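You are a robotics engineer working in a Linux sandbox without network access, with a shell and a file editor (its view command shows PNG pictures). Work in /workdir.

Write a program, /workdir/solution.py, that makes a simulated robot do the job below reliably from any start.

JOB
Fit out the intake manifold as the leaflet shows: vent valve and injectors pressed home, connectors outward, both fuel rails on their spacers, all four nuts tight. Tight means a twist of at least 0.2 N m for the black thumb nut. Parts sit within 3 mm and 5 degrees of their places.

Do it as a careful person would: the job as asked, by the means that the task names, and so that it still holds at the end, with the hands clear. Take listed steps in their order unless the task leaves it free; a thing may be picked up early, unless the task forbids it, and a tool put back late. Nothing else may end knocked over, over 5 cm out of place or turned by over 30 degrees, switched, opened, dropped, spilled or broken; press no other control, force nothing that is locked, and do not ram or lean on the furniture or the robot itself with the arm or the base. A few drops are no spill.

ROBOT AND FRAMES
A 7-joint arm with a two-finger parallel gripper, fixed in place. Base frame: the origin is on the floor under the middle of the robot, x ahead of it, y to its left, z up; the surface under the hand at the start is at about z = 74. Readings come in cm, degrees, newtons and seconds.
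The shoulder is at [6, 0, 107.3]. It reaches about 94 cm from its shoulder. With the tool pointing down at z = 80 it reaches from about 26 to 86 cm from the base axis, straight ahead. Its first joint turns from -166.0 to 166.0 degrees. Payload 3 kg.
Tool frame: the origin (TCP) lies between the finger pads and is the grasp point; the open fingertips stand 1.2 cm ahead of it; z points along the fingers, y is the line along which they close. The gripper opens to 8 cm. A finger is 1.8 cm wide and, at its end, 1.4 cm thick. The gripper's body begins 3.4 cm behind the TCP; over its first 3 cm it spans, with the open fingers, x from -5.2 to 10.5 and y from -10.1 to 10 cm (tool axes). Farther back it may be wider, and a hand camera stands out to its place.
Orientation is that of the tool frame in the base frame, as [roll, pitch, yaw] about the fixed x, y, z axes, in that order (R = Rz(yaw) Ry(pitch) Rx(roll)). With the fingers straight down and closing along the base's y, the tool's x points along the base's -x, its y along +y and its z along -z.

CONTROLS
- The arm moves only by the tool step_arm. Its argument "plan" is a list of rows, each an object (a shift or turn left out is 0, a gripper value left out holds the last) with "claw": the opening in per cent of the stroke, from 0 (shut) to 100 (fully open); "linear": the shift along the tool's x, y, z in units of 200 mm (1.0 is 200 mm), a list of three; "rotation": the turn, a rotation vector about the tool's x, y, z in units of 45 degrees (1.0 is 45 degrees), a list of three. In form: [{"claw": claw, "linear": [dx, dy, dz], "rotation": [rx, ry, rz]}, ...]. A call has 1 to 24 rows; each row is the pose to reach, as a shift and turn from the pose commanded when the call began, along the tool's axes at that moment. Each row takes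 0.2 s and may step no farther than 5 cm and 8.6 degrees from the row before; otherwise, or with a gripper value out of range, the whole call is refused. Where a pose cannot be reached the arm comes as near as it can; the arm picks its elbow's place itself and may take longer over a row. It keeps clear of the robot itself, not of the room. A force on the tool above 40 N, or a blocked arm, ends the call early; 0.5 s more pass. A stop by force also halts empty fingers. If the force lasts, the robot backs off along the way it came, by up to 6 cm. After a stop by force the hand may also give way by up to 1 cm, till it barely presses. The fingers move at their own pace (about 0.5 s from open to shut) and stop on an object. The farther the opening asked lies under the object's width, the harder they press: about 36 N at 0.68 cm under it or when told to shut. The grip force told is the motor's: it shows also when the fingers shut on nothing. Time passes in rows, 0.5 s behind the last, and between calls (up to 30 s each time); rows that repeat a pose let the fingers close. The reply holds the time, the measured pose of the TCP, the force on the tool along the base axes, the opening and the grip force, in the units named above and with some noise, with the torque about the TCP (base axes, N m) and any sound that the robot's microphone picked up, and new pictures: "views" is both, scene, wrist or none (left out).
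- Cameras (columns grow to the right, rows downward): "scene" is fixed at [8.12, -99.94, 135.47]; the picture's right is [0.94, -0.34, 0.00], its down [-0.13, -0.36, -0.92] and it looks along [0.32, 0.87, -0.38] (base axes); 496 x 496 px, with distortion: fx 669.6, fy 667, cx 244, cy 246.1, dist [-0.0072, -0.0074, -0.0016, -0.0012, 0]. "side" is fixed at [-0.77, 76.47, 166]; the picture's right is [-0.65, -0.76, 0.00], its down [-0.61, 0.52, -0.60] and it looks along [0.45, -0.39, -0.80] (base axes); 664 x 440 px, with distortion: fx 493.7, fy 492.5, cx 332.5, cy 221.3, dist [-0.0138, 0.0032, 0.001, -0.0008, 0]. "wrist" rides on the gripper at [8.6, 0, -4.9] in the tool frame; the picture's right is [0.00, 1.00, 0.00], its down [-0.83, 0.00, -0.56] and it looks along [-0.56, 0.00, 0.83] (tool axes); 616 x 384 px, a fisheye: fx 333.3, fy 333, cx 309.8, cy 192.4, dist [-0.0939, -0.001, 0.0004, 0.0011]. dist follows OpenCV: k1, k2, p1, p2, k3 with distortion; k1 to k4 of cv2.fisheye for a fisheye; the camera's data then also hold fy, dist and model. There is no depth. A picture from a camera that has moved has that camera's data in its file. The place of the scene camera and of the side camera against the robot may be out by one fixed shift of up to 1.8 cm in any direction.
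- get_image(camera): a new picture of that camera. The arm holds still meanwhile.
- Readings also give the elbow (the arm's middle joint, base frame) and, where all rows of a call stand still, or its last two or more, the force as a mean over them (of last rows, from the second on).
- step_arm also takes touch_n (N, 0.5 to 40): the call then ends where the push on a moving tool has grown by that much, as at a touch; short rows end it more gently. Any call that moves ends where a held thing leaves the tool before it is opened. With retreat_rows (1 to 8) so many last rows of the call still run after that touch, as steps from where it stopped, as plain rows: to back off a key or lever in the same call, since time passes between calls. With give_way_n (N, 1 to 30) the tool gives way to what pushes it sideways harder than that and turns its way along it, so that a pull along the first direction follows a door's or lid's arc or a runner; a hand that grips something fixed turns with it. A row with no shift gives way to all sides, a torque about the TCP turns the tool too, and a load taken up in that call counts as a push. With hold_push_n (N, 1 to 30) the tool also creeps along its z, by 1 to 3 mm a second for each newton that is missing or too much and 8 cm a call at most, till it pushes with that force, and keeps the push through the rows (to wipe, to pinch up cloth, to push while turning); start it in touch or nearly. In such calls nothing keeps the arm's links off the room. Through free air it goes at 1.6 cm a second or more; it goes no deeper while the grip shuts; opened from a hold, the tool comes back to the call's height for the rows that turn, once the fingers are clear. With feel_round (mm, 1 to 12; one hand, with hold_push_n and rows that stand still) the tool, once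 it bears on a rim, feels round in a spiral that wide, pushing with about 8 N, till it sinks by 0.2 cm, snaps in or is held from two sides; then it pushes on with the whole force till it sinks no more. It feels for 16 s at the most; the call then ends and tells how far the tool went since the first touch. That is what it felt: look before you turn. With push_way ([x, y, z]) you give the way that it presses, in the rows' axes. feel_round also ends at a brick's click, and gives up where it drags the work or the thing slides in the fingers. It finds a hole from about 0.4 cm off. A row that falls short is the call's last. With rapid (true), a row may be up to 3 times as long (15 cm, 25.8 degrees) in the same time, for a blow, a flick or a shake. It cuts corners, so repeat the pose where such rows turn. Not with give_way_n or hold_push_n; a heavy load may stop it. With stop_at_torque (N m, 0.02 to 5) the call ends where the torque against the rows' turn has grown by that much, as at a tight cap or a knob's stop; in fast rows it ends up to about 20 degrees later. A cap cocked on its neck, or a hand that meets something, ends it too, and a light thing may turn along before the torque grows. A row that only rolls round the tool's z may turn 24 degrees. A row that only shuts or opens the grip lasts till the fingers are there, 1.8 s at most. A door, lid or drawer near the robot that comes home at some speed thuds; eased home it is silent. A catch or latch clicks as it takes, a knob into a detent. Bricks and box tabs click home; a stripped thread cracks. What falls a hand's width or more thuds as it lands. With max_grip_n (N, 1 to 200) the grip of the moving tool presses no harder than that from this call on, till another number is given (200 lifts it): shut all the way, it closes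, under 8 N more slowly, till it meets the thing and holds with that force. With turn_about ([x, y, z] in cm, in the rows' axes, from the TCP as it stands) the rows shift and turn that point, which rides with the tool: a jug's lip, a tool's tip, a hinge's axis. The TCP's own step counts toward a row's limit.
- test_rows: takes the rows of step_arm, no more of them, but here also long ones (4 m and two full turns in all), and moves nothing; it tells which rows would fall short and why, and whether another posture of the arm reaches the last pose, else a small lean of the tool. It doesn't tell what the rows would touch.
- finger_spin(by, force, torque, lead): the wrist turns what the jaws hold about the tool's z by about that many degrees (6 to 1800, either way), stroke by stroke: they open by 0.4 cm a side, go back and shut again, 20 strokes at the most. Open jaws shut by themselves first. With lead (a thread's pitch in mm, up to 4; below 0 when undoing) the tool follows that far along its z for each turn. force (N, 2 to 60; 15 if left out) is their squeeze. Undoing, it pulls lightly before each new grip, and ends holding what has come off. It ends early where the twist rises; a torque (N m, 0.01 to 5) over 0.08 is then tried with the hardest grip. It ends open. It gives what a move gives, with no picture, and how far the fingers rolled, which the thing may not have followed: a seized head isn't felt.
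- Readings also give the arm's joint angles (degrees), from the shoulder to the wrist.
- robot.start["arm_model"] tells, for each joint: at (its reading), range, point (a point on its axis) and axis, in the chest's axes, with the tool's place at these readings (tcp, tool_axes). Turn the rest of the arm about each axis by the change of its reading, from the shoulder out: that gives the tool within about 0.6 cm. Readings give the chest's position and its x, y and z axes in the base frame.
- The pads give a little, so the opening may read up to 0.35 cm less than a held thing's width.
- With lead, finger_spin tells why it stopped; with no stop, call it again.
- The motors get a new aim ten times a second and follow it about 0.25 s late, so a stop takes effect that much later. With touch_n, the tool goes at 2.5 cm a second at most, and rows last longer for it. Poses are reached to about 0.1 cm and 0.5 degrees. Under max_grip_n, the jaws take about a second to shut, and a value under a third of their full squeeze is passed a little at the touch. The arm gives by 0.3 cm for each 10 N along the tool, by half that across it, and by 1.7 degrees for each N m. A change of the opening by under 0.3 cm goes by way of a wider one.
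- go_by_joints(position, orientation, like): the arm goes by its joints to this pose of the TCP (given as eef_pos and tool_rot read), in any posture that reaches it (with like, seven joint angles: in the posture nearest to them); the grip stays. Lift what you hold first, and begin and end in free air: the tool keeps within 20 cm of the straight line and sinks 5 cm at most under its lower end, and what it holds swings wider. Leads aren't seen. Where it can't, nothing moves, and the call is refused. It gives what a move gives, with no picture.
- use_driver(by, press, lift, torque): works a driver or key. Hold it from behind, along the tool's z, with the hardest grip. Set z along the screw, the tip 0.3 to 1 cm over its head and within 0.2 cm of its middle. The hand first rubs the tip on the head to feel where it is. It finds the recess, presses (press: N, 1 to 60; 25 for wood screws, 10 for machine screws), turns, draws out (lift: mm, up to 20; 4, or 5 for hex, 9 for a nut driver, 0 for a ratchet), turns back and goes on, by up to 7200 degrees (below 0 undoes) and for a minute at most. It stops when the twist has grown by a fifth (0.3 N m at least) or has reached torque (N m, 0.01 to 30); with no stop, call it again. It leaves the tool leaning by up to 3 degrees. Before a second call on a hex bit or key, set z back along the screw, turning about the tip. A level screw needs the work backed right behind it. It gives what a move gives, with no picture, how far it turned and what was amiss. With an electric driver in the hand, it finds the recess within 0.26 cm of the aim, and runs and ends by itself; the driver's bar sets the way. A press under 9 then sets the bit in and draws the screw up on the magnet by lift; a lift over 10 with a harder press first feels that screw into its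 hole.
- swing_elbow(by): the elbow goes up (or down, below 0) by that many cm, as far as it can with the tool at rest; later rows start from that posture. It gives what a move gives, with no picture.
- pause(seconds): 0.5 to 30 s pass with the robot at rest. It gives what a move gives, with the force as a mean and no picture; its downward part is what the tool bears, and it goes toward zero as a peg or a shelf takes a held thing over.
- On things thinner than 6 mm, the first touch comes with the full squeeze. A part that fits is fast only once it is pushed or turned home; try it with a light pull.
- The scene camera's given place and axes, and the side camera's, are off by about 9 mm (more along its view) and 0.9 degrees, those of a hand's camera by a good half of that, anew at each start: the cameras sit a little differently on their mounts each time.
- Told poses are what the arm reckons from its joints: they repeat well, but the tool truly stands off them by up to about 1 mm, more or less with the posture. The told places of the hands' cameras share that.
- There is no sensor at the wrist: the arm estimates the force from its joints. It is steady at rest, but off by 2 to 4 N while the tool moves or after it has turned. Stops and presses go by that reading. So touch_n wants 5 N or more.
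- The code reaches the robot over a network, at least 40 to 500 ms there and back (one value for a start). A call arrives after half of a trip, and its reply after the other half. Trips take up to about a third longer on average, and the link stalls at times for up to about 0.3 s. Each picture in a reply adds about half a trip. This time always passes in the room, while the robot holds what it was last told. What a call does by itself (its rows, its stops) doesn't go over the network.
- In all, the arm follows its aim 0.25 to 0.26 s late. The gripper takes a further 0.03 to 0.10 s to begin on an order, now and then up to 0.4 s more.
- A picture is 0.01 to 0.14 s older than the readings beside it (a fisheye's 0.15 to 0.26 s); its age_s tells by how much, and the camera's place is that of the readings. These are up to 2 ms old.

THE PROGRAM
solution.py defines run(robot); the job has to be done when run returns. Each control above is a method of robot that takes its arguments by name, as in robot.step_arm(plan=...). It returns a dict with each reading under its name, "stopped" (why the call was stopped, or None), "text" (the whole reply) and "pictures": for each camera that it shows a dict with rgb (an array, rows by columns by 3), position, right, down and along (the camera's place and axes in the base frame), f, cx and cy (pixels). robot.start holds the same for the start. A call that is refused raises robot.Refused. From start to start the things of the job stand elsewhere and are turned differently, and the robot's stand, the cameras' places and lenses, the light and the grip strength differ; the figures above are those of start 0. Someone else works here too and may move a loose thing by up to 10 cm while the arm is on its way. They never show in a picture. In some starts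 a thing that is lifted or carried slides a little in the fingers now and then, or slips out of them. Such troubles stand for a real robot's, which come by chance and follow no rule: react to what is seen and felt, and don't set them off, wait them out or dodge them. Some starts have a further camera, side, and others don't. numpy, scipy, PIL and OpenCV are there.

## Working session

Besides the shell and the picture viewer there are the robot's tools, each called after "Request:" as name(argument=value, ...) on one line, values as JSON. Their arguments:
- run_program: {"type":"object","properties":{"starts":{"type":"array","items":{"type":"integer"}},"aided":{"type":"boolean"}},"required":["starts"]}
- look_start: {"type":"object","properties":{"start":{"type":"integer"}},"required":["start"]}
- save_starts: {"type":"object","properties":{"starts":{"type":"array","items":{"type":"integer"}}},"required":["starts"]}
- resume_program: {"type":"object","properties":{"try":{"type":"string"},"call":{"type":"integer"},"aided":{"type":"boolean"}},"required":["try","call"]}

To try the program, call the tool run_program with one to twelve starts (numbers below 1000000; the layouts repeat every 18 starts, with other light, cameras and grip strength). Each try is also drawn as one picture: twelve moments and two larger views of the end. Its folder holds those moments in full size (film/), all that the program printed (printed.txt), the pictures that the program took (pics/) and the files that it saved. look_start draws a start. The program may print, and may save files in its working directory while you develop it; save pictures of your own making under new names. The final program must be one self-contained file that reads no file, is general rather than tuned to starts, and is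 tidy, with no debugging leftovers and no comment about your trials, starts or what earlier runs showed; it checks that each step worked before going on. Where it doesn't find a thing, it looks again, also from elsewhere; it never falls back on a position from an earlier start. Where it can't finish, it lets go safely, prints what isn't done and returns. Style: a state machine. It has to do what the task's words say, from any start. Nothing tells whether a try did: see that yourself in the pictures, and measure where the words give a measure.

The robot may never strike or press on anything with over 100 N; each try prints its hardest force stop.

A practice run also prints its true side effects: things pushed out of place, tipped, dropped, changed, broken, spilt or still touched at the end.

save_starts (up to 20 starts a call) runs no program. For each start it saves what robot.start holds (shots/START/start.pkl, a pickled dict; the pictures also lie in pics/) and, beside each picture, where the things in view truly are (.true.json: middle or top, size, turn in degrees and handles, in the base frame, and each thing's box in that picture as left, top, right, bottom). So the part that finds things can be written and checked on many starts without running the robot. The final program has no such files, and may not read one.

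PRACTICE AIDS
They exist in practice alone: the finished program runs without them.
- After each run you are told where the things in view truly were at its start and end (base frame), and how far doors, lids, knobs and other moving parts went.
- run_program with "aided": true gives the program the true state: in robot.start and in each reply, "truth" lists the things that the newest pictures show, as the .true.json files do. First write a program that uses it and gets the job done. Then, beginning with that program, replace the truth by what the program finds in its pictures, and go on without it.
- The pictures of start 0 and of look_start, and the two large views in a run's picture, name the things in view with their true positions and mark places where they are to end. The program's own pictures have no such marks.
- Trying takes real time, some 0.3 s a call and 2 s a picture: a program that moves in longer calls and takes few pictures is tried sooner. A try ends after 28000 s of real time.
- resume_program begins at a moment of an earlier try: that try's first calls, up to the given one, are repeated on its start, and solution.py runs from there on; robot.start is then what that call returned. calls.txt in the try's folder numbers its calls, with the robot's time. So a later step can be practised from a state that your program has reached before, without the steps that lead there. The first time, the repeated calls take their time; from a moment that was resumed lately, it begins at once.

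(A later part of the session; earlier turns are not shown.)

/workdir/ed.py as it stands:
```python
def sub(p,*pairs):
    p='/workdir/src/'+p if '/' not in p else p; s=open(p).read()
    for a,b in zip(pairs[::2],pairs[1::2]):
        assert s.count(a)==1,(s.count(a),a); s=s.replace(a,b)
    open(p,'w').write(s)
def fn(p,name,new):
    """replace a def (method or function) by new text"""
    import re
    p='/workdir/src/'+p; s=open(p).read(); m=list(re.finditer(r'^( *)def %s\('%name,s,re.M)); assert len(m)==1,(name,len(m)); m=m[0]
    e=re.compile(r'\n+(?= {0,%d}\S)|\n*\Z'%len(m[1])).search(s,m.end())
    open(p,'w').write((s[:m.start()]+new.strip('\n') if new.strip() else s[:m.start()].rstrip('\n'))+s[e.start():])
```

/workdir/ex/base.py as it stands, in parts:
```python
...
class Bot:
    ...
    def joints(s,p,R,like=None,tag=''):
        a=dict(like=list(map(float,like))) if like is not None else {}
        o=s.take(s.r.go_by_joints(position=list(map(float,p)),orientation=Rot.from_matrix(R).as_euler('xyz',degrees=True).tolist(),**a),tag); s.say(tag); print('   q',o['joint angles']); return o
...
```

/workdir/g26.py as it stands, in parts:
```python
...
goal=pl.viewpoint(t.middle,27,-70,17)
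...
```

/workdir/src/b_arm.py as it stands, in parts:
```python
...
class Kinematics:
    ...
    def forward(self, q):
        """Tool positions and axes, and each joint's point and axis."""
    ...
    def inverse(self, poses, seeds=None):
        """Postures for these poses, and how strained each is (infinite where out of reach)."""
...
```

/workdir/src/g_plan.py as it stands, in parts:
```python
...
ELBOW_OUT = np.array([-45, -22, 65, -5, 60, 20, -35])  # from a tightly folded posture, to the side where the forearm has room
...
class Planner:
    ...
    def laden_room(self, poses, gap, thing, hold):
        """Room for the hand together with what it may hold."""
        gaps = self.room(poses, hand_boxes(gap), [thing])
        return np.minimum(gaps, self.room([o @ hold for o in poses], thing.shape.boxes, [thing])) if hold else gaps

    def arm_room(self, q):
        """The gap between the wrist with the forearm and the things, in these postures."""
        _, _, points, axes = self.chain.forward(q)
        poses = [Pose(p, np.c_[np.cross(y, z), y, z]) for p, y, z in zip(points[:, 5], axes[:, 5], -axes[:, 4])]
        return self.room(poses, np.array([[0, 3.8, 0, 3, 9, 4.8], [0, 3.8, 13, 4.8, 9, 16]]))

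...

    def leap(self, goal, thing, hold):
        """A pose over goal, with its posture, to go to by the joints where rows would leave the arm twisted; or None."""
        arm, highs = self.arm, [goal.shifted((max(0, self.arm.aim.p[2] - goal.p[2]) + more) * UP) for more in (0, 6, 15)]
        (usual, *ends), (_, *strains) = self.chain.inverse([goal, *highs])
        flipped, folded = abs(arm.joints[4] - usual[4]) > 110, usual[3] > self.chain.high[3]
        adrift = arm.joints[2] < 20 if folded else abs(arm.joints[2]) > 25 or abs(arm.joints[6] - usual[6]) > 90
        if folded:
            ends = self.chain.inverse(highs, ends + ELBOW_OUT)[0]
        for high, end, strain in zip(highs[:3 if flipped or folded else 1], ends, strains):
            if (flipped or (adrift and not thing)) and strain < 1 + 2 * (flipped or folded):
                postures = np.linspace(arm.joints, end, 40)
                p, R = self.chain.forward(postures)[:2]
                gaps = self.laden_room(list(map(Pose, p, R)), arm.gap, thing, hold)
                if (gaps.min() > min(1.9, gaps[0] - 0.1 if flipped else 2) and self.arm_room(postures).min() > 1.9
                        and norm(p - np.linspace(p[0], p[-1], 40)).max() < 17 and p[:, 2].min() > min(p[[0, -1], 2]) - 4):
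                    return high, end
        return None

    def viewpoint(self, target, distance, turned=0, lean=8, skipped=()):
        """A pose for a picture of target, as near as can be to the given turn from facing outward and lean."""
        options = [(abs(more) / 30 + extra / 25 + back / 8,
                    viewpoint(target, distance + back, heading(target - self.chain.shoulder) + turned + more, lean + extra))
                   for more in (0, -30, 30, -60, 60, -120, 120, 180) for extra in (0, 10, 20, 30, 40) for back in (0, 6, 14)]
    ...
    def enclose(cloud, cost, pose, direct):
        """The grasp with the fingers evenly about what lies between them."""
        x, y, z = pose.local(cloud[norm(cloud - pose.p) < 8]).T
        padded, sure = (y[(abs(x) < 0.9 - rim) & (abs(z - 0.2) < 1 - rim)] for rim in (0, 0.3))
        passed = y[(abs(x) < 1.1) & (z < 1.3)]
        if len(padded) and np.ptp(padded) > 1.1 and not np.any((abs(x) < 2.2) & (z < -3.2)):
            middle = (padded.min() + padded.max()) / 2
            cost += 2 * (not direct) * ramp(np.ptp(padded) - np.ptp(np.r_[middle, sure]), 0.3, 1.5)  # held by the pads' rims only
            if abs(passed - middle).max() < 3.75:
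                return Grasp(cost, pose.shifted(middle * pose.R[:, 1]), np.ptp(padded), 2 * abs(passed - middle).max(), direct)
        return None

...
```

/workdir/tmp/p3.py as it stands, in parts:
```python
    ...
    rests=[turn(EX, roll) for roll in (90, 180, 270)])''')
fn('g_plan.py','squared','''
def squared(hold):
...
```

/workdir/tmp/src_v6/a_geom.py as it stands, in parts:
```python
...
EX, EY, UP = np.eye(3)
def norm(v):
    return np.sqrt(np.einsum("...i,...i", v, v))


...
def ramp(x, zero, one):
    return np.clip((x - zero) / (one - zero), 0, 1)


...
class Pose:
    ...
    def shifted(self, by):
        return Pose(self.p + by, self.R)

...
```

```bash
cd /workdir && python3 - <<'E'
from ed import *
sub('g_plan.py','ramp(np.ptp(padded) - np.ptp(np.r_[middle, sure])','ramp(np.ptp(passed) - np.ptp(np.r_[middle, sure])')
fn('g_plan.py','leap','''
    def leap(self, goal, thing, hold):
        """A pose over goal, with its posture, to go to by the joints where rows would leave the arm twisted; or None."""
        arm, usual = self.arm, self.chain.inverse([goal])[0][0]
        flipped, folded = abs(arm.joints[4]) > 90 and abs(arm.joints[4] - usual[4]) > 90, usual[3] > self.chain.high[3]
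        adrift = arm.joints[2] < 20 if folded else abs(arm.joints[2]) > 25 or abs(arm.joints[6] - usual[6]) > 90
        if not flipped and (thing or not adrift):
            return None
        highs = [goal.shifted(max(0, arm.aim.p[2] - goal.p[2]) * UP)]
        highs += [o.shifted(more * UP) for o in highs * int(flipped or folded) + [arm.aim] * int(flipped) for more in (6, 15)]
        ends, strains = self.chain.inverse(highs)
        if folded:
            ends = self.chain.inverse(highs, ends + ELBOW_OUT)[0]
        for high, end in itertools.compress(zip(highs, ends), strains < (3 if flipped or folded else 1)):
            postures = np.linspace(arm.joints, end, 40)
            p, R = self.chain.forward(postures)[:2]
            gaps = self.laden_room(list(map(Pose, p, R)), arm.gap, thing, hold)
            if (gaps.min() > (gaps[0] - 0.1 if flipped else 1.9) and self.arm_room(postures).min() > 1.9
                    and norm(p - np.linspace(p[0], p[-1], 40)).max() < 17 and p[:, 2].min() > min(p[[0, -1], 2]) - 4):
                return high, end
        return None
''')
E
python3 g26.py | head -8; cat src/f_survey.py
```

```text
2.675236463546753 (np.float64(14.040014439753596), np.float64(1.6811694583704497), 6.8, '[23.7  3.1  1.7] h0 p29 r0')
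44 [ -10.9   41.9  -16.6  102.3 -147.7  -32.7  118.6] (array([ 55.12, -15.37,  96.79]), array([-25.18,   2.02,   3.93, 133.46,  24.39,  44.96,  79.87]))
50 [ -31.7   26.   -17.5  129.2 -139.2  -26.    84.3] (array([ 39.81, -23.22,  93.64]), array([-41.86, -10.47,   3.61, 153.58,  29.46,  38.3 ,  74.15]))
52 [ -35.4   22.9  -13.   125.9 -145.6  -32.8  117.9] (array([ 39.73, -23.91,  91.37]), array([-39.27,  -7.7 ,   2.84, 155.99,  26.58,  28.31, -45.15]))
252 3.2 [ -5.7 -12.    9.2] h86 p0 r-1 (array([[ 40.38,  -5.97,  -0.12, 172.65,  -3.45,  14.46,  46.9 ]]), array([0.7])) None
282 4.6 [ 16.9 -11.    9.2] h7 p39 r0 (array([[-28.64,  -3.84,   4.59, 168.45,  46.4 ,  49.39,  17.31]]), array([0.35])) None
355 4.6 [  5.6 -11.    9.1] h177 p41 r0 (array([[ 40.51,   0.16,  -4.42, 163.57, -40.21,  52.94, -15.82]]), array([0.13])) (array([29.87,  8.45, 91.78]), array([ 41.86, -18.14,  -3.07, 164.41, -33.06,  68.2 , -25.79]))
(array([33.14,  2.79, 97.95]), array([-46.14, -72.7 ,  56.47, 168.5 ,  54.09,  79.27, -36.39]))
# ----------------------------------------------------------------------------- survey

BENCH_HEIGHT = 74.0  # only roughly; it is measured together with the manifold
WANTED = {INJECTOR: 8, VALVE: 1, SPACER: 4, NUT: 4, RAIL: 2}


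def bores(view, centre, half, cell):
    """Places about centre, at its height, that look like a dark bore in a bright rim, and how much; best first."""
    steps = np.arange(-half, half, cell)
    points = centre + steps[:, None] * EX + steps[:, None, None] * EY
    rgb = view.sample(view.project(points))
    grey = cv2.GaussianBlur(rgb.min(2), (0, 0), 0.12 / cell)
    hole = cv2.GaussianBlur(rgb.max(2), (0, 0), 0.2 / cell)
    rim = np.sort([np.roll(grey, np.round(way[:2] * 0.95 / cell).astype(int), (0, 1)) for way in circle(12)], 0)[2]
    likeness = (rim - hole) / (rim + hole + 30) * (norm(points - centre) < half - 1)
    peaks = (likeness == maximum_filter(likeness, int(1.8 / cell))) & (likeness > 0.1)
    order = np.argsort(-likeness[peaks])
    return points[peaks][order], likeness[peaks][order]


def find_manifold(view):
    """The manifold's frame, roughly, from the pattern of its ports, and how many of them show."""
    eye, height = view.pose.p, BENCH_HEIGHT + PORTS[0, 2]
    spots = (bores(view, view.at_height(view.centre, height), 60, 0.2)[0][:45] - eye) @ [1, 1j, 0]
    model, count, best = PORTS @ [1, 1j, 0], 0, None
    for (a, b), (i, j) in itertools.product(itertools.permutations(spots, 2), ((0, 6), (1, 7), (2, 4), (3, 5), (0, 3))):
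        factor = (b - a) / (model[j] - model[i])
        if abs(abs(factor) - 1) < 0.15:
            gaps = abs((a + factor * (model - model[i]))[:, None] - spots)
            score = np.sum(np.maximum(0, 1 - gaps.min(1) ** 2))
            if score > count:
                count, best = score, gaps
    if count < 4.6:
        return None, 0
    seen = best.min(1) < 1
    factor, shift = np.polyfit(model[seen], spots[best.argmin(1)[seen]], 1)
    origin = eye + np.array([shift.real, shift.imag, height - eye[2]]) / abs(factor) - PORTS[0, 2] * UP
    frames = [Pose(origin, turn(UP, np.degrees(np.angle(factor)) + half)) for half in (0, 180)]
    vents = [bores(view, frame(VENT), 2, 0.1)[1].max(initial=0) for frame in frames]
    return frames[np.argmax(vents)], count * (max(vents) > 0.2)


def align(frame, views):
    """A first joint estimate of the manifold's frame and the camera's mount, from the bores."""
    places, x = np.r_[PORTS, [VENT]], np.zeros(10)

    def settle(x):
        mount = Pose(x[4:7], turn(x[7:], norm(x[7:])))
        for view in views:
            view.remount(mount)
        return Pose(frame.p + x[:3], turn(UP, x[3]) @ frame.R), mount

    def misses(x):
        points = settle(x)[0](places)
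        return np.concatenate([view.project(points[k]) - pixel for view, k, pixel in sightings] + [x / 3])

    for half in (3.5, 2.0):
        sightings = []
        for view, (k, point) in itertools.product(views, enumerate(settle(x)[0](places))):
            if view.holds(view.project(point)) and angle(view.pose.p - point, UP) < 50:
                sightings += [(view, k, view.project(spot)) for spot in bores(view, point, half, 0.08)[0][:1]]
        x = least_squares(misses, x, loss="soft_l1", f_scale=0.5, max_nfev=25).x
    return settle(x)


class Chart:
    """The bench from above, at some height over it, as the evidence of all pictures for each material."""

    CELL, HALF = 0.5, 75

    def __init__(self, sight, views, height):
        steps = np.arange(-self.HALF, self.HALF + 0.1, self.CELL)
        self.frame = sight.world.frame
        points = self.frame(height * UP + steps[:, None] * EX + steps[:, None, None] * EY).reshape(-1, 3)
        total, weight = np.zeros((len(points), OTHER + 1), np.float32), np.zeros(len(points), np.float32)
        for view in views:
            seen = sight.world.shows(view, points)
            share = (40 / norm(view.pose.p - points[seen])) ** 8
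            total[seen] += share[:, None] * sight.materials(view, points[seen])
            weight[seen] += share
        self.looks = (total / (weight[:, None] + 1e-9)).reshape(len(steps), len(steps), -1)
        self.known = (weight > 0).reshape(len(steps), len(steps)).astype(np.float32)
        mat = cv2.morphologyEx(np.uint8(self.looks[..., MAT] > 0.6), cv2.MORPH_OPEN, np.ones((3, 3)))
        hull = cv2.convexHull(max(cv2.findContours(mat, cv2.RETR_EXTERNAL, cv2.CHAIN_APPROX_SIMPLE)[0], key=cv2.contourArea))
        self.known *= cv2.fillConvexPoly(0 * mat, hull, 1)
        self.outline = self.frame(np.c_[hull[:, 0] * self.CELL - self.HALF, np.zeros(len(hull))])[:, :2].astype(np.float32)

    def blank(self, points):
        """Takes the area about these points out of later searches."""
        cells = np.int32((self.frame.local(points)[:, :2] + self.HALF) / self.CELL)
        cv2.fillConvexPoly(self.known, cv2.convexHull(cells), 0)

    def rectangles(self, material, size):
        """Poses of the likeliest patches of this material and size."""
        middle, found = (self.HALF / self.CELL,) * 2, []
        layers = np.dstack([self.looks[..., material] * self.known, self.known])
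        inner = 2 * np.int32(np.array(size) / self.CELL / 2) + 1
        for yaw in range(0, 180, 3):
            turned = cv2.warpAffine(layers, cv2.getRotationMatrix2D(middle, yaw, 1), layers.shape[:2])
            inside, whole = (cv2.boxFilter(turned, -1, tuple(k.tolist()), normalize=False) for k in (inner, inner + 6))
            rim, area = whole - inside, np.prod(inner + 6) - np.prod(inner)
            score = np.minimum(inside[..., 0] / (0.7 * inside[..., 1] + 0.3 * np.prod(inner)), 0.95) \
                * ((rim[..., 1] - rim[..., 0]) / (0.7 * rim[..., 1] + 0.3 * area)) ** 2
            for row, column in np.argwhere((score == cv2.dilate(score, np.ones((15, 15)))) & (score > 0.03 + 0.5 * score.max()))[:20]:
                place = turn(UP, yaw) @ [column * self.CELL - self.HALF, row * self.CELL - self.HALF, 0]
                found.append((score[row, column], self.frame @ Pose(place, turn(UP, yaw))))
        kept = []
        for _, pose in best_of(found):
            if all(norm(pose.p - other.p) > 0.4 * max(size) for other in kept):
                kept.append(pose)
        return kept[:4]


class Surveyor:
    """Finds the things on the bench in pictures and enters them in the world."""

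    def __init__(self, sight):
        self.sight, self.world = sight, sight.world

    def take_stock(self, views):
        """Finds anew all that is not fitted. The leaflet and the holders count as unmoved if they do not show."""
        world, standing = self.world, {shape: self.world.loose(shape) for shape in (LEAFLET, RACK, BOARD, BLOCK)}
        world.things = [t for t in world.things if t.seat is not None or t in (world.manifold, world.casting)]
        chart = Chart(self.sight, views, 1.6)
        world.mat = chart.outline
        sheet = Pose([0, -14, 0], turn(EX, -LEAFLET_LEAN))
        world.things += self.find_large(LEAFLET, 1, chart.rectangles(PAPER, (42, 28)), views, sheet) or standing[LEAFLET]
        chart.blank(world.frame(CASTING.points))
        for leaflet in world.loose(LEAFLET):
            chart.blank(leaflet.pose(LEAFLET.points * [1.3, 1, 2]))
        for shape, count in ((RAIL, self.lacking(RAIL)), (RACK, 1), (BOARD, 1), (BLOCK, 1)):
            places = chart.rectangles(RED if shape is RAIL else PAPER, 2 * shape.blocks[0, 3:5])
            world.things += self.find_large(shape, count, places, views) or standing.get(shape, [])
            for thing in world.loose(shape):
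                chart.blank(thing.pose(shape.points))
        for board in world.loose(BOARD):
            away = (board.pose.R.T @ world.frame.R)[1, 1] > 0
            world.things.append(Thing(PEGS, board.pose @ Pose(R=turn(UP, 0 if away else 180))))
        for shape in (INJECTOR, VALVE, SPACER, NUT):
            self.find_small(shape, views)

    def lacking(self, shape):
        return WANTED[shape] - sum(t.shape is shape for t in self.world.things)

    def find_large(self, shape, count, places, views, offset=Pose()):
        found = []
        for place in places:
            if all(norm(level(t.middle - place.p)) > 6 for t in self.world.things):
                near = self.sight.nearest(views, place(2.5 * UP), 5)
                poses = [self.sight.fit(shape, place @ Pose(R=turn(UP, yaw)) @ offset, near, FLAT,
                                        reaches=(2.0, 1.0, 0.5, 0.2)) for yaw in (0, 180)]
                found.append(max(((self.sight.match(shape, o, near), o) for o in poses), key=first))
        return [Thing(shape, pose, score) for score, pose in best_of(found, count) if score > 0.42]

    def red_points(self, views):
        """Points in space that look red in most pictures and belong to no known thing."""
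        world, clouds = self.world, []
        for view in views:
            pixels = 4 * np.argwhere(evidence(view.smooth[::4, ::4] * self.sight.gain)[..., RED] > 0.6)[:, ::-1]
            clouds += [view.at_height(pixels[::len(pixels) // 500 + 1], world.bench + z) for z in np.arange(0.5, 19, 0.5)]
        points = np.concatenate(clouds + [[world.frame.p]])
        points = points[sum(self.sight.materials(view, points)[:, RED] > 0.5 for view in views) >= max(2, 0.7 * len(views))]
        for thing in world.things:
            if thing.shape in (RAIL, LEAFLET):
                points = points[np.any(abs(thing.pose.local(points) - thing.shape.middle) > np.ptp(thing.shape.points, axis=0) / 2 + 1.5, 1)]
        return np.unique(np.round(points / 0.6), axis=0) * 0.6

    def find_rail(self, views):
        """Adds a rail, however it lies, along the longest line of red points."""
        def beside(origin, way):
            return points[norm(np.cross(points - origin, way)) < 1.8]

        points, found = self.red_points(views), []
        if len(points) < 50:
            return
        lines = [(a, unit(b - a)) for a, b in np.random.default_rng(0).choice(points, (400, 2)) if norm(b - a) > 8]
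        origin, way = max(lines, key=lambda line: len(beside(*line)), default=(points[0], EX))
        for _ in range(3):
            near = beside(origin, way)
            origin, way = near.mean(0), np.linalg.svd(near - near.mean(0), full_matrices=False)[2][0]
        along = np.sort((near - origin) @ way)
        along = max(np.split(along, np.nonzero(np.diff(along) > 5)[0] + 1), key=len)
        places = {round(end - side * RAIL.blocks[0, 3]) for end, side in zip(np.percentile(along, (0.5, 99.5)), (-1, 1))}
        for roll in (0, 270, 180, 30, 330, 60, 300, 90, 135, 225):
            for x, side in itertools.product(places, (-1, 1)):
                across = unit(np.cross(UP, side * way))
                R = np.c_[side * way, across, np.cross(side * way, across)] @ turn(EX, roll)
                pose = self.sight.fit(RAIL, Pose(origin + x * way - R @ RAIL.core, R), views, (1.5, 1, 1, 15, 3, 3),
                                      axes=R, reaches=(1.5, 0.8, 0.4, 0.2, 0.1))
                doubt = max(ramp(self.ears_seen(pose, views), 0.9, 0.3), lowest([pose], RAIL.boxes)[0] < self.world.bench - 0.8)
                found.append((self.sight.match(RAIL, pose, views) - 0.25 * doubt - 0.05 * max(0, pose.R[2, 1]), pose))
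            if max(found, key=first)[0] > 0.72:
                break
        score, pose = max(found, key=first)
        if score > 0.45:
            self.world.things.append(Thing(RAIL, self.refine_rail(pose, views), score, views))

    def refine_rail(self, pose, views):
        """A rail's exact pose; if it lies about flat on the bench, it is taken to do so."""
        for R in turn(UP, heading(pose.R[:, 0])) @ RAIL.rests:
            flat = Pose(pose(RAIL.core) - R @ RAIL.core, R)
            height = lowest([flat], RAIL.boxes)[0] - self.world.bench
            if abs(height) < 0.6 and angle(pose.axis, flat.axis) < 12 and abs(pose.R[2, 0]) < 0.015:
                return self.sight.fit(RAIL, flat.shifted(-height * UP), views, FLAT, reaches=(1.0, 0.5, 0.2, 0.1))
        return self.sight.fit(RAIL, pose, views, (0.6, 0.6, 0.6, 5, 2, 2), axes=pose.R, reaches=(1.0, 0.5, 0.2, 0.1))

    def ears_seen(self, pose, views):
        """How much of a rail's ears is red where this pose has them, in the picture that agrees least."""
        shares = []
        for view, ear in itertools.product(views, EARS):
            points = pose(ear + 0.5 * UP + 0.72 * circle(16))
            points = points[self.world.shows(view, points)]
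            if len(points) > 8 and norm(view.pose.p - points[0]) < 50:
                shares.append(np.mean(self.sight.materials(view, points)[:, RED] > 0.3))
        return min(shares, default=1)

    def find_small(self, shape, views):
        """Adds as many parts of this shape as the world lacks."""
        world, lacking = self.world, self.lacking(shape)
        if lacking <= 0:
            return
        leads = [(*self.trace(shape, view, pixel, views), view, pixel) for view in views for pixel in self.blobs(shape, view)]
        found, tried = [], []
        for support, point, view, pixel in best_of(leads):
            if sum(t.score > 0.62 for t in found) >= lacking + 1 or len(tried) > 3 * lacking + 12 or support < 0.15:
                break
            if sum(norm(point - other) < 1.5 for other in tried) < 2 and not world.explains(view, pixel, found):
                tried.append(point)
                near = self.sight.nearest(views, point + 0.5 * UP, 4)
                score, pose = self.identify(shape, point, near)
                if score > 0.45 and clearance([pose], [(*shape.core, 0.01, 0.01, 0.01)], world.bulky + found)[0] > 0.3:
                    found.append(Thing(shape, pose, score, near))
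        world.things += sorted(found, key=lambda t: -t.score)[:lacking]

    def blobs(self, shape, view):
        """Middles of patches of the shape's telling colour that are of about its size and not accounted for."""
        mask = np.uint8(evidence(view.smooth * self.sight.gain)[..., shape.key] > 0.45)
        depth = cv2.GaussianBlur(cv2.distanceTransform(cv2.morphologyEx(mask, cv2.MORPH_CLOSE, np.ones((5, 5))),
                                                       cv2.DIST_L2, 5), (0, 0), 1.5)
        pixels = np.argwhere((depth == cv2.dilate(depth, np.ones((11, 11)))) & (depth > 2))[:, ::-1]
        spots = view.at_height(pixels, self.world.bench + 1)
        radii = depth[pixels[:, 1], pixels[:, 0]] * norm(spots - view.pose.p) / view.focal[0] / shape.radius
        keep = view.holds(pixels) & (radii > (0.55 if shape is NUT else 0.3)) & (radii < 1.7) & self.world.beside_fingers(view, spots)
        bright = [t for t in self.world.things if t.shape.key not in (WOOD, OTHER)]
        return [pixel for pixel, spot in zip(pixels[keep], spots[keep])
                if self.world.margin(spot) > -2 and not self.world.explains(view, pixel, bright)]

    def trace(self, shape, view, pixel, views):
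        """How well, at best, the other pictures agree on a point along this pixel's ray, and that point."""
        heights = np.arange(0.8, 11, 0.3)
        points = view.at_height(pixel, self.world.bench + heights)
        total, count = np.zeros(len(points)), np.zeros(len(points))
        for other in views:
            if norm(other.pose.p - view.pose.p) > 4:
                seen = self.world.shows(other, points) * np.minimum(1, 45 / norm(points - other.pose.p)) ** 3
                total, count = total + seen * self.sight.materials(other, points)[:, shape.key], count + seen
        support = ((total + 0.3) / (count + 1) - 0.02 * heights) * self.world.shows(view, points)
        if shape.key == BLACK:  # the manifold has many dark hollows
            support /= 1 + np.all(abs(self.world.frame.local(points[support.argmax()]))[:2] < CASTING.points.max(0)[:2])
        return support.max(), points[support.argmax()]

    def centre(self, shape, point, views):
        """The middle of the space about point that has the shape's telling colour in all pictures."""
        points = point + np.mgrid[-6:7, -6:7, -6:10].reshape(3, -1).T * 0.35
        points = points[points[:, 2] > self.world.bench]
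        agree, count = 1.0, 0
        for view in views:
            seen = self.world.shows(view, points)
            agree, count = agree * np.where(seen, 0.03 + self.sight.materials(view, points)[:, shape.key], 0.4), count + seen
        for width in (2.5, 1.5):
            point = np.average(points, 0, 1e-12 + agree * (count > 0) * np.exp(-(norm(points - point) / width) ** 2 / 2))
        return point

    def identify(self, shape, point, views):
        """The best pose, with its score, of a part whose telling colour shows at about this point."""
        sight, point, eye, found = self.sight, self.centre(shape, point, views), views[0].pose.p, []
        floors = {round(self.world.floor(point + UP + aside), 2) for aside in circle(5)}
        for floor, rest in itertools.product(floors, shape.rests):
            height = floor + (rest @ shape.mark)[2] - (shape.points @ rest[2]).min()
            mark = point + (eye - point) * (height - point[2]) / (eye[2] - point[2])
            sectors = [[0]] if shape.round and abs(rest[2, 2]) > 0.9 else np.arange(0, 360, 12).reshape(5, -1)
            groups = [[Pose(mark - R @ shape.mark, R) for R in (turn(UP, yaw) @ rest for yaw in yaws)] for yaws in sectors]
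            found.append(sight.choose(shape, groups, views, RESTING, 1))
        best = max(found, key=first)
        if best[0] < 0.6 and len(views) > 1:
            rolls = [turn(UP, roll) for roll in range(0, 360, 360 if shape.round else 30)]
            groups = [[Pose(point - R @ shape.mark, R) for R in swing(UP, way) @ rolls] for way in sphere(70)]
            score, pose = sight.choose(shape, groups, views, FREE, 3)
            best = max(best, (score - 0.04, pose), key=first)
        return best
```

```bash
cd /workdir && ls && cat build.sh && wc -l src/*.py
```

```text
P0.npy
P1.npy
__pycache__
an.py
build.sh
cal0.npy
cals.pkl
cals2.pkl
dv.py
ed.py
ex
fs.py
fv.py
fv2.py
g1.py
g10.py
g11.py
g12.py
g13.py
g14.py
g15.py
g16.py
g17.py
g18.py
g19.py
g2.py
g20.py
g21.py
g22.py
g23.py
g24.py
g25.py
g26.py
g3.py
g4.py
g5.py
g6.py
g7.py
g8.py
g9.py
geo.py
h1.py
h2.py
h3.py
h4.py
h5.py
h6.py
jq.py
k1.py
k2.py
lg.sh
ls.py
mkh.py
mont.py
pics
pr.py
pv.py
runs
sh.py
shots
shp.py
solution.py
src
st.py
st2.py
start0
sv.py
t1.py
t10.py
t11.py
t12.py
t13.py
t14.py
t15.py
t2.py
t3.py
t4.py
t5.py
t6.py
t7.py
t8.py
t9.py
tb.py
tmp
tr.py
v
#!/bin/bash
# build.sh dev ['extra python'] | build.sh final
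cd /workdir
if [ "$1" = dev ]; then cat src/*.py ex/dev.py ex/devrun.py > solution.py; echo -e "$2" >> solution.py
else cat src/*.py | grep -v '#dev$' > solution.py; fi
python3 -m py_compile solution.py && wc -l solution.py
   202 src/a_geom.py
   164 src/b_arm.py
   203 src/c_shapes.py
   153 src/d_world.py
   173 src/e_vision.py
   292 src/f_survey.py
   461 src/g_plan.py
   319 src/h_hand.py
   265 src/i_job.py
  2232 total
```

```bash
cd /workdir && cat src/i_job.py
```

```text
# -------------------------------------------------------------------------------- job

State = enum.Enum("State", "LOCATE SURVEY CHOOSE PICK SEARCH MOVE_ASIDE SHOVE RIGHT FIT TIGHTEN CHECK ADJUST RECOVER LEAVE DONE")

MISCOUNTS = (ArithmeticError, LookupError, ValueError, cv2.error)  # what a picture with too little in it may lead to
SURVEY_TARGETS = [(-12, -12), (-35, -5), (-28, 22), (0, 20), (28, 22), (38, -5), (14, -12)]  # about the manifold


class Job:
    """The state machine. Each state is a method that returns the next one."""

    def __init__(self, robot):
        self.robot, self.arm, self.steps = robot, Arm(robot), leaflet_steps()
        self.hand = self.world = self.planner = None
        self.thing = self.grasp = None  # the part being dealt with, and how it is to be taken
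        self.bound_for = []             # the seats it may go to; none if it is only to be moved
        self.unchecked = []             # parts whose seats are to be looked at
        self.inspected = False          # whether all that the rails will cover has been looked at once more
        self.gone_over = False          # whether all nuts have been tried once more
        self.views = []
        self.surveys = 0
        self.tries = collections.Counter()  # how often each state was entered since a seat was last filled

    def run(self):
        state = State.LOCATE
        while state is not State.DONE:
            note("==", state.name, self.thing.shape.name if self.thing else "", job=self)  #dev
            self.tries[state] += 1
            self.listen()
            try:
                state = getattr(self, state.name.lower())()
            except (Setback, self.robot.Refused, *MISCOUNTS) as trouble:
                note("SETBACK", trouble)  #dev
                state = State.DONE if state is State.LEAVE or not self.hand else State.RECOVER
        undone = collections.Counter(seat.shape.name for step in self.steps for seat in step if not seat.sound)
        print("Not done: " + ", ".join(f"{n} x {name}" for name, n in undone.items()) if undone else "The manifold is fitted out.")

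    @property
    def seats(self):
        """The empty seats of the leaflet's first step that has any."""
        return next(filter(None, ([seat for seat in step if not seat.done] for step in self.steps)), [])

    @property
    def home(self):
        return self.world.frame @ self.thing.seat.pose

    def listen(self):
        """A snap tells that the valve or injector nearest the hand has gone home, a pop that it has come loose."""
        while self.arm.sounds and self.world:
            sound, place = self.arm.sounds.pop(0)
            seat = min(self.steps[0] + self.steps[1], key=lambda s: norm(level(self.world.frame(s.pose.p) - place)))
            seat.fast = sound == "snap"

    def overlook(self, target, distance, turned, lean):
        """A picture from high above the bench, where nothing is in the way."""
        for more in (0, 10, 20, 30, 40):
            goal = viewpoint(target, distance, heading(target - self.arm.chain.shoulder) + turned, lean + more)
            path = self.arm.sweep(goal)[0]
            if path:
                self.arm.glide(path, opening=8, rest=2, look=True)
                break
        return self.arm.picture()

    def candidates(self):
        """Parts worth taking next, the most urgent first, each with the seats it may go to and the cost allowed."""
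        def gap(thing, others):
            return clearance([Pose(thing.middle - 2 * UP)], PROBE, others, 30.0)[0]

        world, seats, coming, small = self.world, self.seats, [], []
        for step in self.steps:
            coming = coming + [seat for seat in step if not seat.done]
            for thing in world.loose(step[0].shape) if coming and step[0].shape is not RAIL else ():
                small.append(thing)
                if thing.hemmed is None:
                    thing.hemmed = self.planner.hemmed_in(thing, coming)
        due = sorted(world.loose(seats[0].shape), key=lambda t: gap(t, [world.casting]))
        yield from ((t, [], np.inf) for t in small if t.hemmed and t not in due)
        yield from ((t, seats, np.inf) for t in due if t.hemmed)
        yield from ((t, seats, limit) for limit in (CARRY, np.inf) for t in due if not t.hemmed)
        yield from ((t, [], np.inf) for t in small if due and t not in due and gap(t, due) < 6)

    def locate(self):
        """Finds the manifold and, by it, how the camera sits on the hand."""
        arm, foot = self.arm, level(self.arm.chain.shoulder) + BENCH_HEIGHT * UP
        for azimuth in sorted((0, 40, -40, 80, -80), key=lambda a: abs(a - heading(arm.pose.p - foot))):
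            frame, _ = find_manifold(self.overlook(foot + turn(UP, azimuth) @ EX * 50, 50, 0, 15))
            if frame:
                views = [self.overlook(frame.p, 46, 0, 10)]
                frame, count = find_manifold(views[0])
                if count > 6:
                    break
        else:
            raise Setback("the manifold is not in sight")
        across = wrap(heading(frame.R[:, 1]) - heading(frame.p - foot))
        views += [self.overlook(frame(6.5 * UP), 34, turned, lean) for turned, lean in ((-80, 25), (85, 25), (165, 15), (across, 42))]
        frame, mount = align(frame, views)
        self.world = World(frame)
        self.hand = Hand(arm, Sight(self.world, views[0]))
        self.planner = self.hand.planner
        self.views = views + [self.overlook(frame([u, v, 0]), 38, 0, 8) for u, v in SURVEY_TARGETS]
        for view in self.views:
            view.remount(mount)
        arm.mount = self.hand.sight.calibrate(self.views, mount)
        return State.SURVEY

    def survey(self):
        """Takes stock of the bench, each time from other places. A part that is missing may be in a seat."""
        self.surveys += 1
        self.thing = None
        if not self.views:
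            turned, spread = (45, -45)[self.surveys % 2], (1.0, 0.8, 1.25)[self.surveys % 3]
            self.views = [self.hand.look(self.world.frame([spread * u, spread * v, 2]), 36, side * turned, 15)
                          for side in (1, -1) for u, v in SURVEY_TARGETS[::side]]
        views, self.views = self.views, []
        self.hand.surveyor.take_stock(views)
        self.unchecked += [Thing(seat.shape, self.world.frame @ seat.pose, seat=seat)
                           for seat in self.seats if not self.world.loose(seat.shape)]
        return State.CHOOSE

    def choose(self):
        """Settles on what to do next."""
        if self.seats and self.seats[0].shape is RAIL and not self.inspected:
            covered = [np.sign(rail.seat.pose.p[1]) for rail in self.world.fitted(RAIL)]
            self.unchecked += [t for t in self.world.things if t.seat and np.sign(t.seat.pose.p[1]) not in covered]
            self.inspected = True
        if not self.seats and not self.gone_over:
            self.unchecked, self.gone_over = self.world.fitted(NUT), True
            for nut in self.unchecked:
                nut.seat.fast = False
        if self.unchecked:
            self.thing = min(self.unchecked, key=lambda t: norm(t.middle - self.arm.pose.p))
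            self.unchecked.remove(self.thing)
            return State.CHECK
        if not self.seats or self.tries[State.PICK] > 25:
            return State.LEAVE
        for self.thing, self.bound_for, limit in self.candidates():
            self.grasp = self.planner.grasp(self.thing, self.bound_for, limit)
            if self.grasp:
                return State.PICK
        return State.SURVEY if self.tries[State.SURVEY] < 3 else State.LEAVE

    def pick(self):
        """Looks at the part from close by, since it may have been moved, and takes it."""
        hand, planner, thing = self.hand, self.planner, self.thing
        planner.failed.append(self.grasp.pose)
        if not hand.confirm(thing, hand.approach(thing, self.grasp)):
            return State.SEARCH
        planner.failed.remove(self.grasp.pose)
        grasp = planner.grasp(thing, self.bound_for)
        if not grasp:
            return State.CHOOSE
        note("grasp c%.1f w%.1f/%.1f" % (grasp.cost, grasp.width, grasp.opening), grasp.direct, tool=grasp.pose)  #dev
        planner.failed.append(grasp.pose)
        as_planned = hand.pick(thing, grasp)
        if as_planned:
            planner.failed.remove(grasp.pose)
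        if is_shoved(thing, grasp):
            return State.SHOVE
        hand.lift()
        return State.RIGHT if grasp.direct and as_planned else State.MOVE_ASIDE

    def search(self):
        """Finds the part anew, about where it was last."""
        self.world.things = self.world.others(self.thing)
        found = self.hand.search(self.thing.shape, self.thing.middle)
        return State.CHOOSE if found or self.tries[State.SURVEY] >= 3 else State.SURVEY

    def move_aside(self):
        self.hand.put_down()
        return State.SEARCH

    def shove(self):
        self.hand.shove()
        return State.SEARCH

    def right(self):
        for _ in range(4):
            cost, degrees = self.planner.righting(self.thing, self.hand.hold, self.seats)
            if degrees is None:
                break
            self.hand.right(degrees)
        return State.FIT

    def fit(self):
        hand, arm, thing = self.hand, self.arm, self.thing
        for _ in range(3):
            placing = self.planner.placing(thing, hand.hold, self.seats)
            if not np.isfinite(placing.cost):
                break
            note("placing c%.1f" % placing.cost, placing.seat.pose.p, tool=placing.pose)  #dev
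            goal, seat = hand.line_up(placing), placing.seat
            went_in = hand.lay(goal) if thing.shape is RAIL else hand.insert(goal, seat)
            note("home", went_in, np.round(arm.pose.p - goal.p, 2), *[s for s, _ in arm.sounds])  #dev
            if went_in:
                thing.seat = seat
                hand.release()
                return State.TIGHTEN if thing.shape is NUT else State.CHECK
            hand.shift((goal.p[2] + seat.depth + 2.4 - arm.aim.p[2]) * UP, step=0.5)
            self.planner.failed.append(goal)
        return State.MOVE_ASIDE

    def tighten(self):
        self.thing.seat.fast = self.hand.tighten(self.thing, self.home)
        return State.CHECK

    def check(self):
        """Looks at a fitted part, and has it put right if it is not fast, home, upright and facing outward."""
        thing, seat, shape, home = self.thing, self.thing.seat, self.thing.shape, self.home
        known, was_done = thing in self.world.things, seat.done
        if not self.hand.measure(thing, home):
            thing.seat, seat.done, seat.sound, seat.fast = None, False, False, False
            return State.SEARCH if known else State.CHOOSE
        if not known:
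            self.world.things.append(thing)
        rise = (thing.pose(shape.points) - home(shape.points))[:, 2]
        askew = not shape.round and angle(level(thing.pose.R[:, 1]), home.R[:, 1]) > 2.7 + 0.35 * seat.corrections
        seat.sound = rise.mean() < 0.2 and rise.max() < 0.6 and not askew and (seat.fast or shape in (SPACER, RAIL))
        seat.done = seat.sound or seat.corrections >= 4
        if seat.done:
            if not was_done:
                self.tries.clear()
            return State.CHOOSE
        seat.corrections += 1
        if shape is RAIL or (rise.mean() > 0.5 and seat.corrections == 3):
            thing.seat = None
            return State.CHOOSE
        return State.TIGHTEN if shape is NUT else State.ADJUST

    def adjust(self):
        self.hand.adjust(self.thing, self.home)
        self.thing.seat.fast = True
        return State.CHECK

    def recover(self):
        """Gets the hand clear and empty, and finds again the part that it dealt with."""
        hand, arm, thing = self.hand, self.arm, self.thing
        if self.tries[State.RECOVER] > 12:
            return State.LEAVE
        if hand.part and arm.gap > EMPTY:
            arm.grip()
            if arm.gap > EMPTY:
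                arm.move(arm.aim.shifted(2 * UP), step=0.7)
                return State.MOVE_ASIDE
        if hand.part:
            hand.release()
            self.inspected &= thing.shape is not RAIL
            below = [seat for seat in self.bound_for if norm(level(self.world.frame(seat.pose.p) - thing.pose.p)) < 1.5]
            thing.seat = below[0] if below else None
        else:
            if arm.squeeze > 2:
                arm.open(arm.gap + 2 * SLACK)
            arm.move(arm.aim.shifted(-4 * arm.aim.axis), step=1.5)
        return State.CHOOSE if not thing else State.CHECK if thing.seat else State.SEARCH

    def leave(self):
        """Sets down what the hand may still hold, and takes it clear of the work."""
        if self.hand.part:
            self.arm.move(self.arm.aim.shifted((self.world.bench - self.arm.aim.p[2]) * UP), step=0.4, touch_n=7)
            self.hand.release()
        self.hand.travel(self.planner.viewpoint(self.world.frame.p, 45), opening=8, rest=2)
        return State.DONE


def run(robot):
    Job(robot).run()
```

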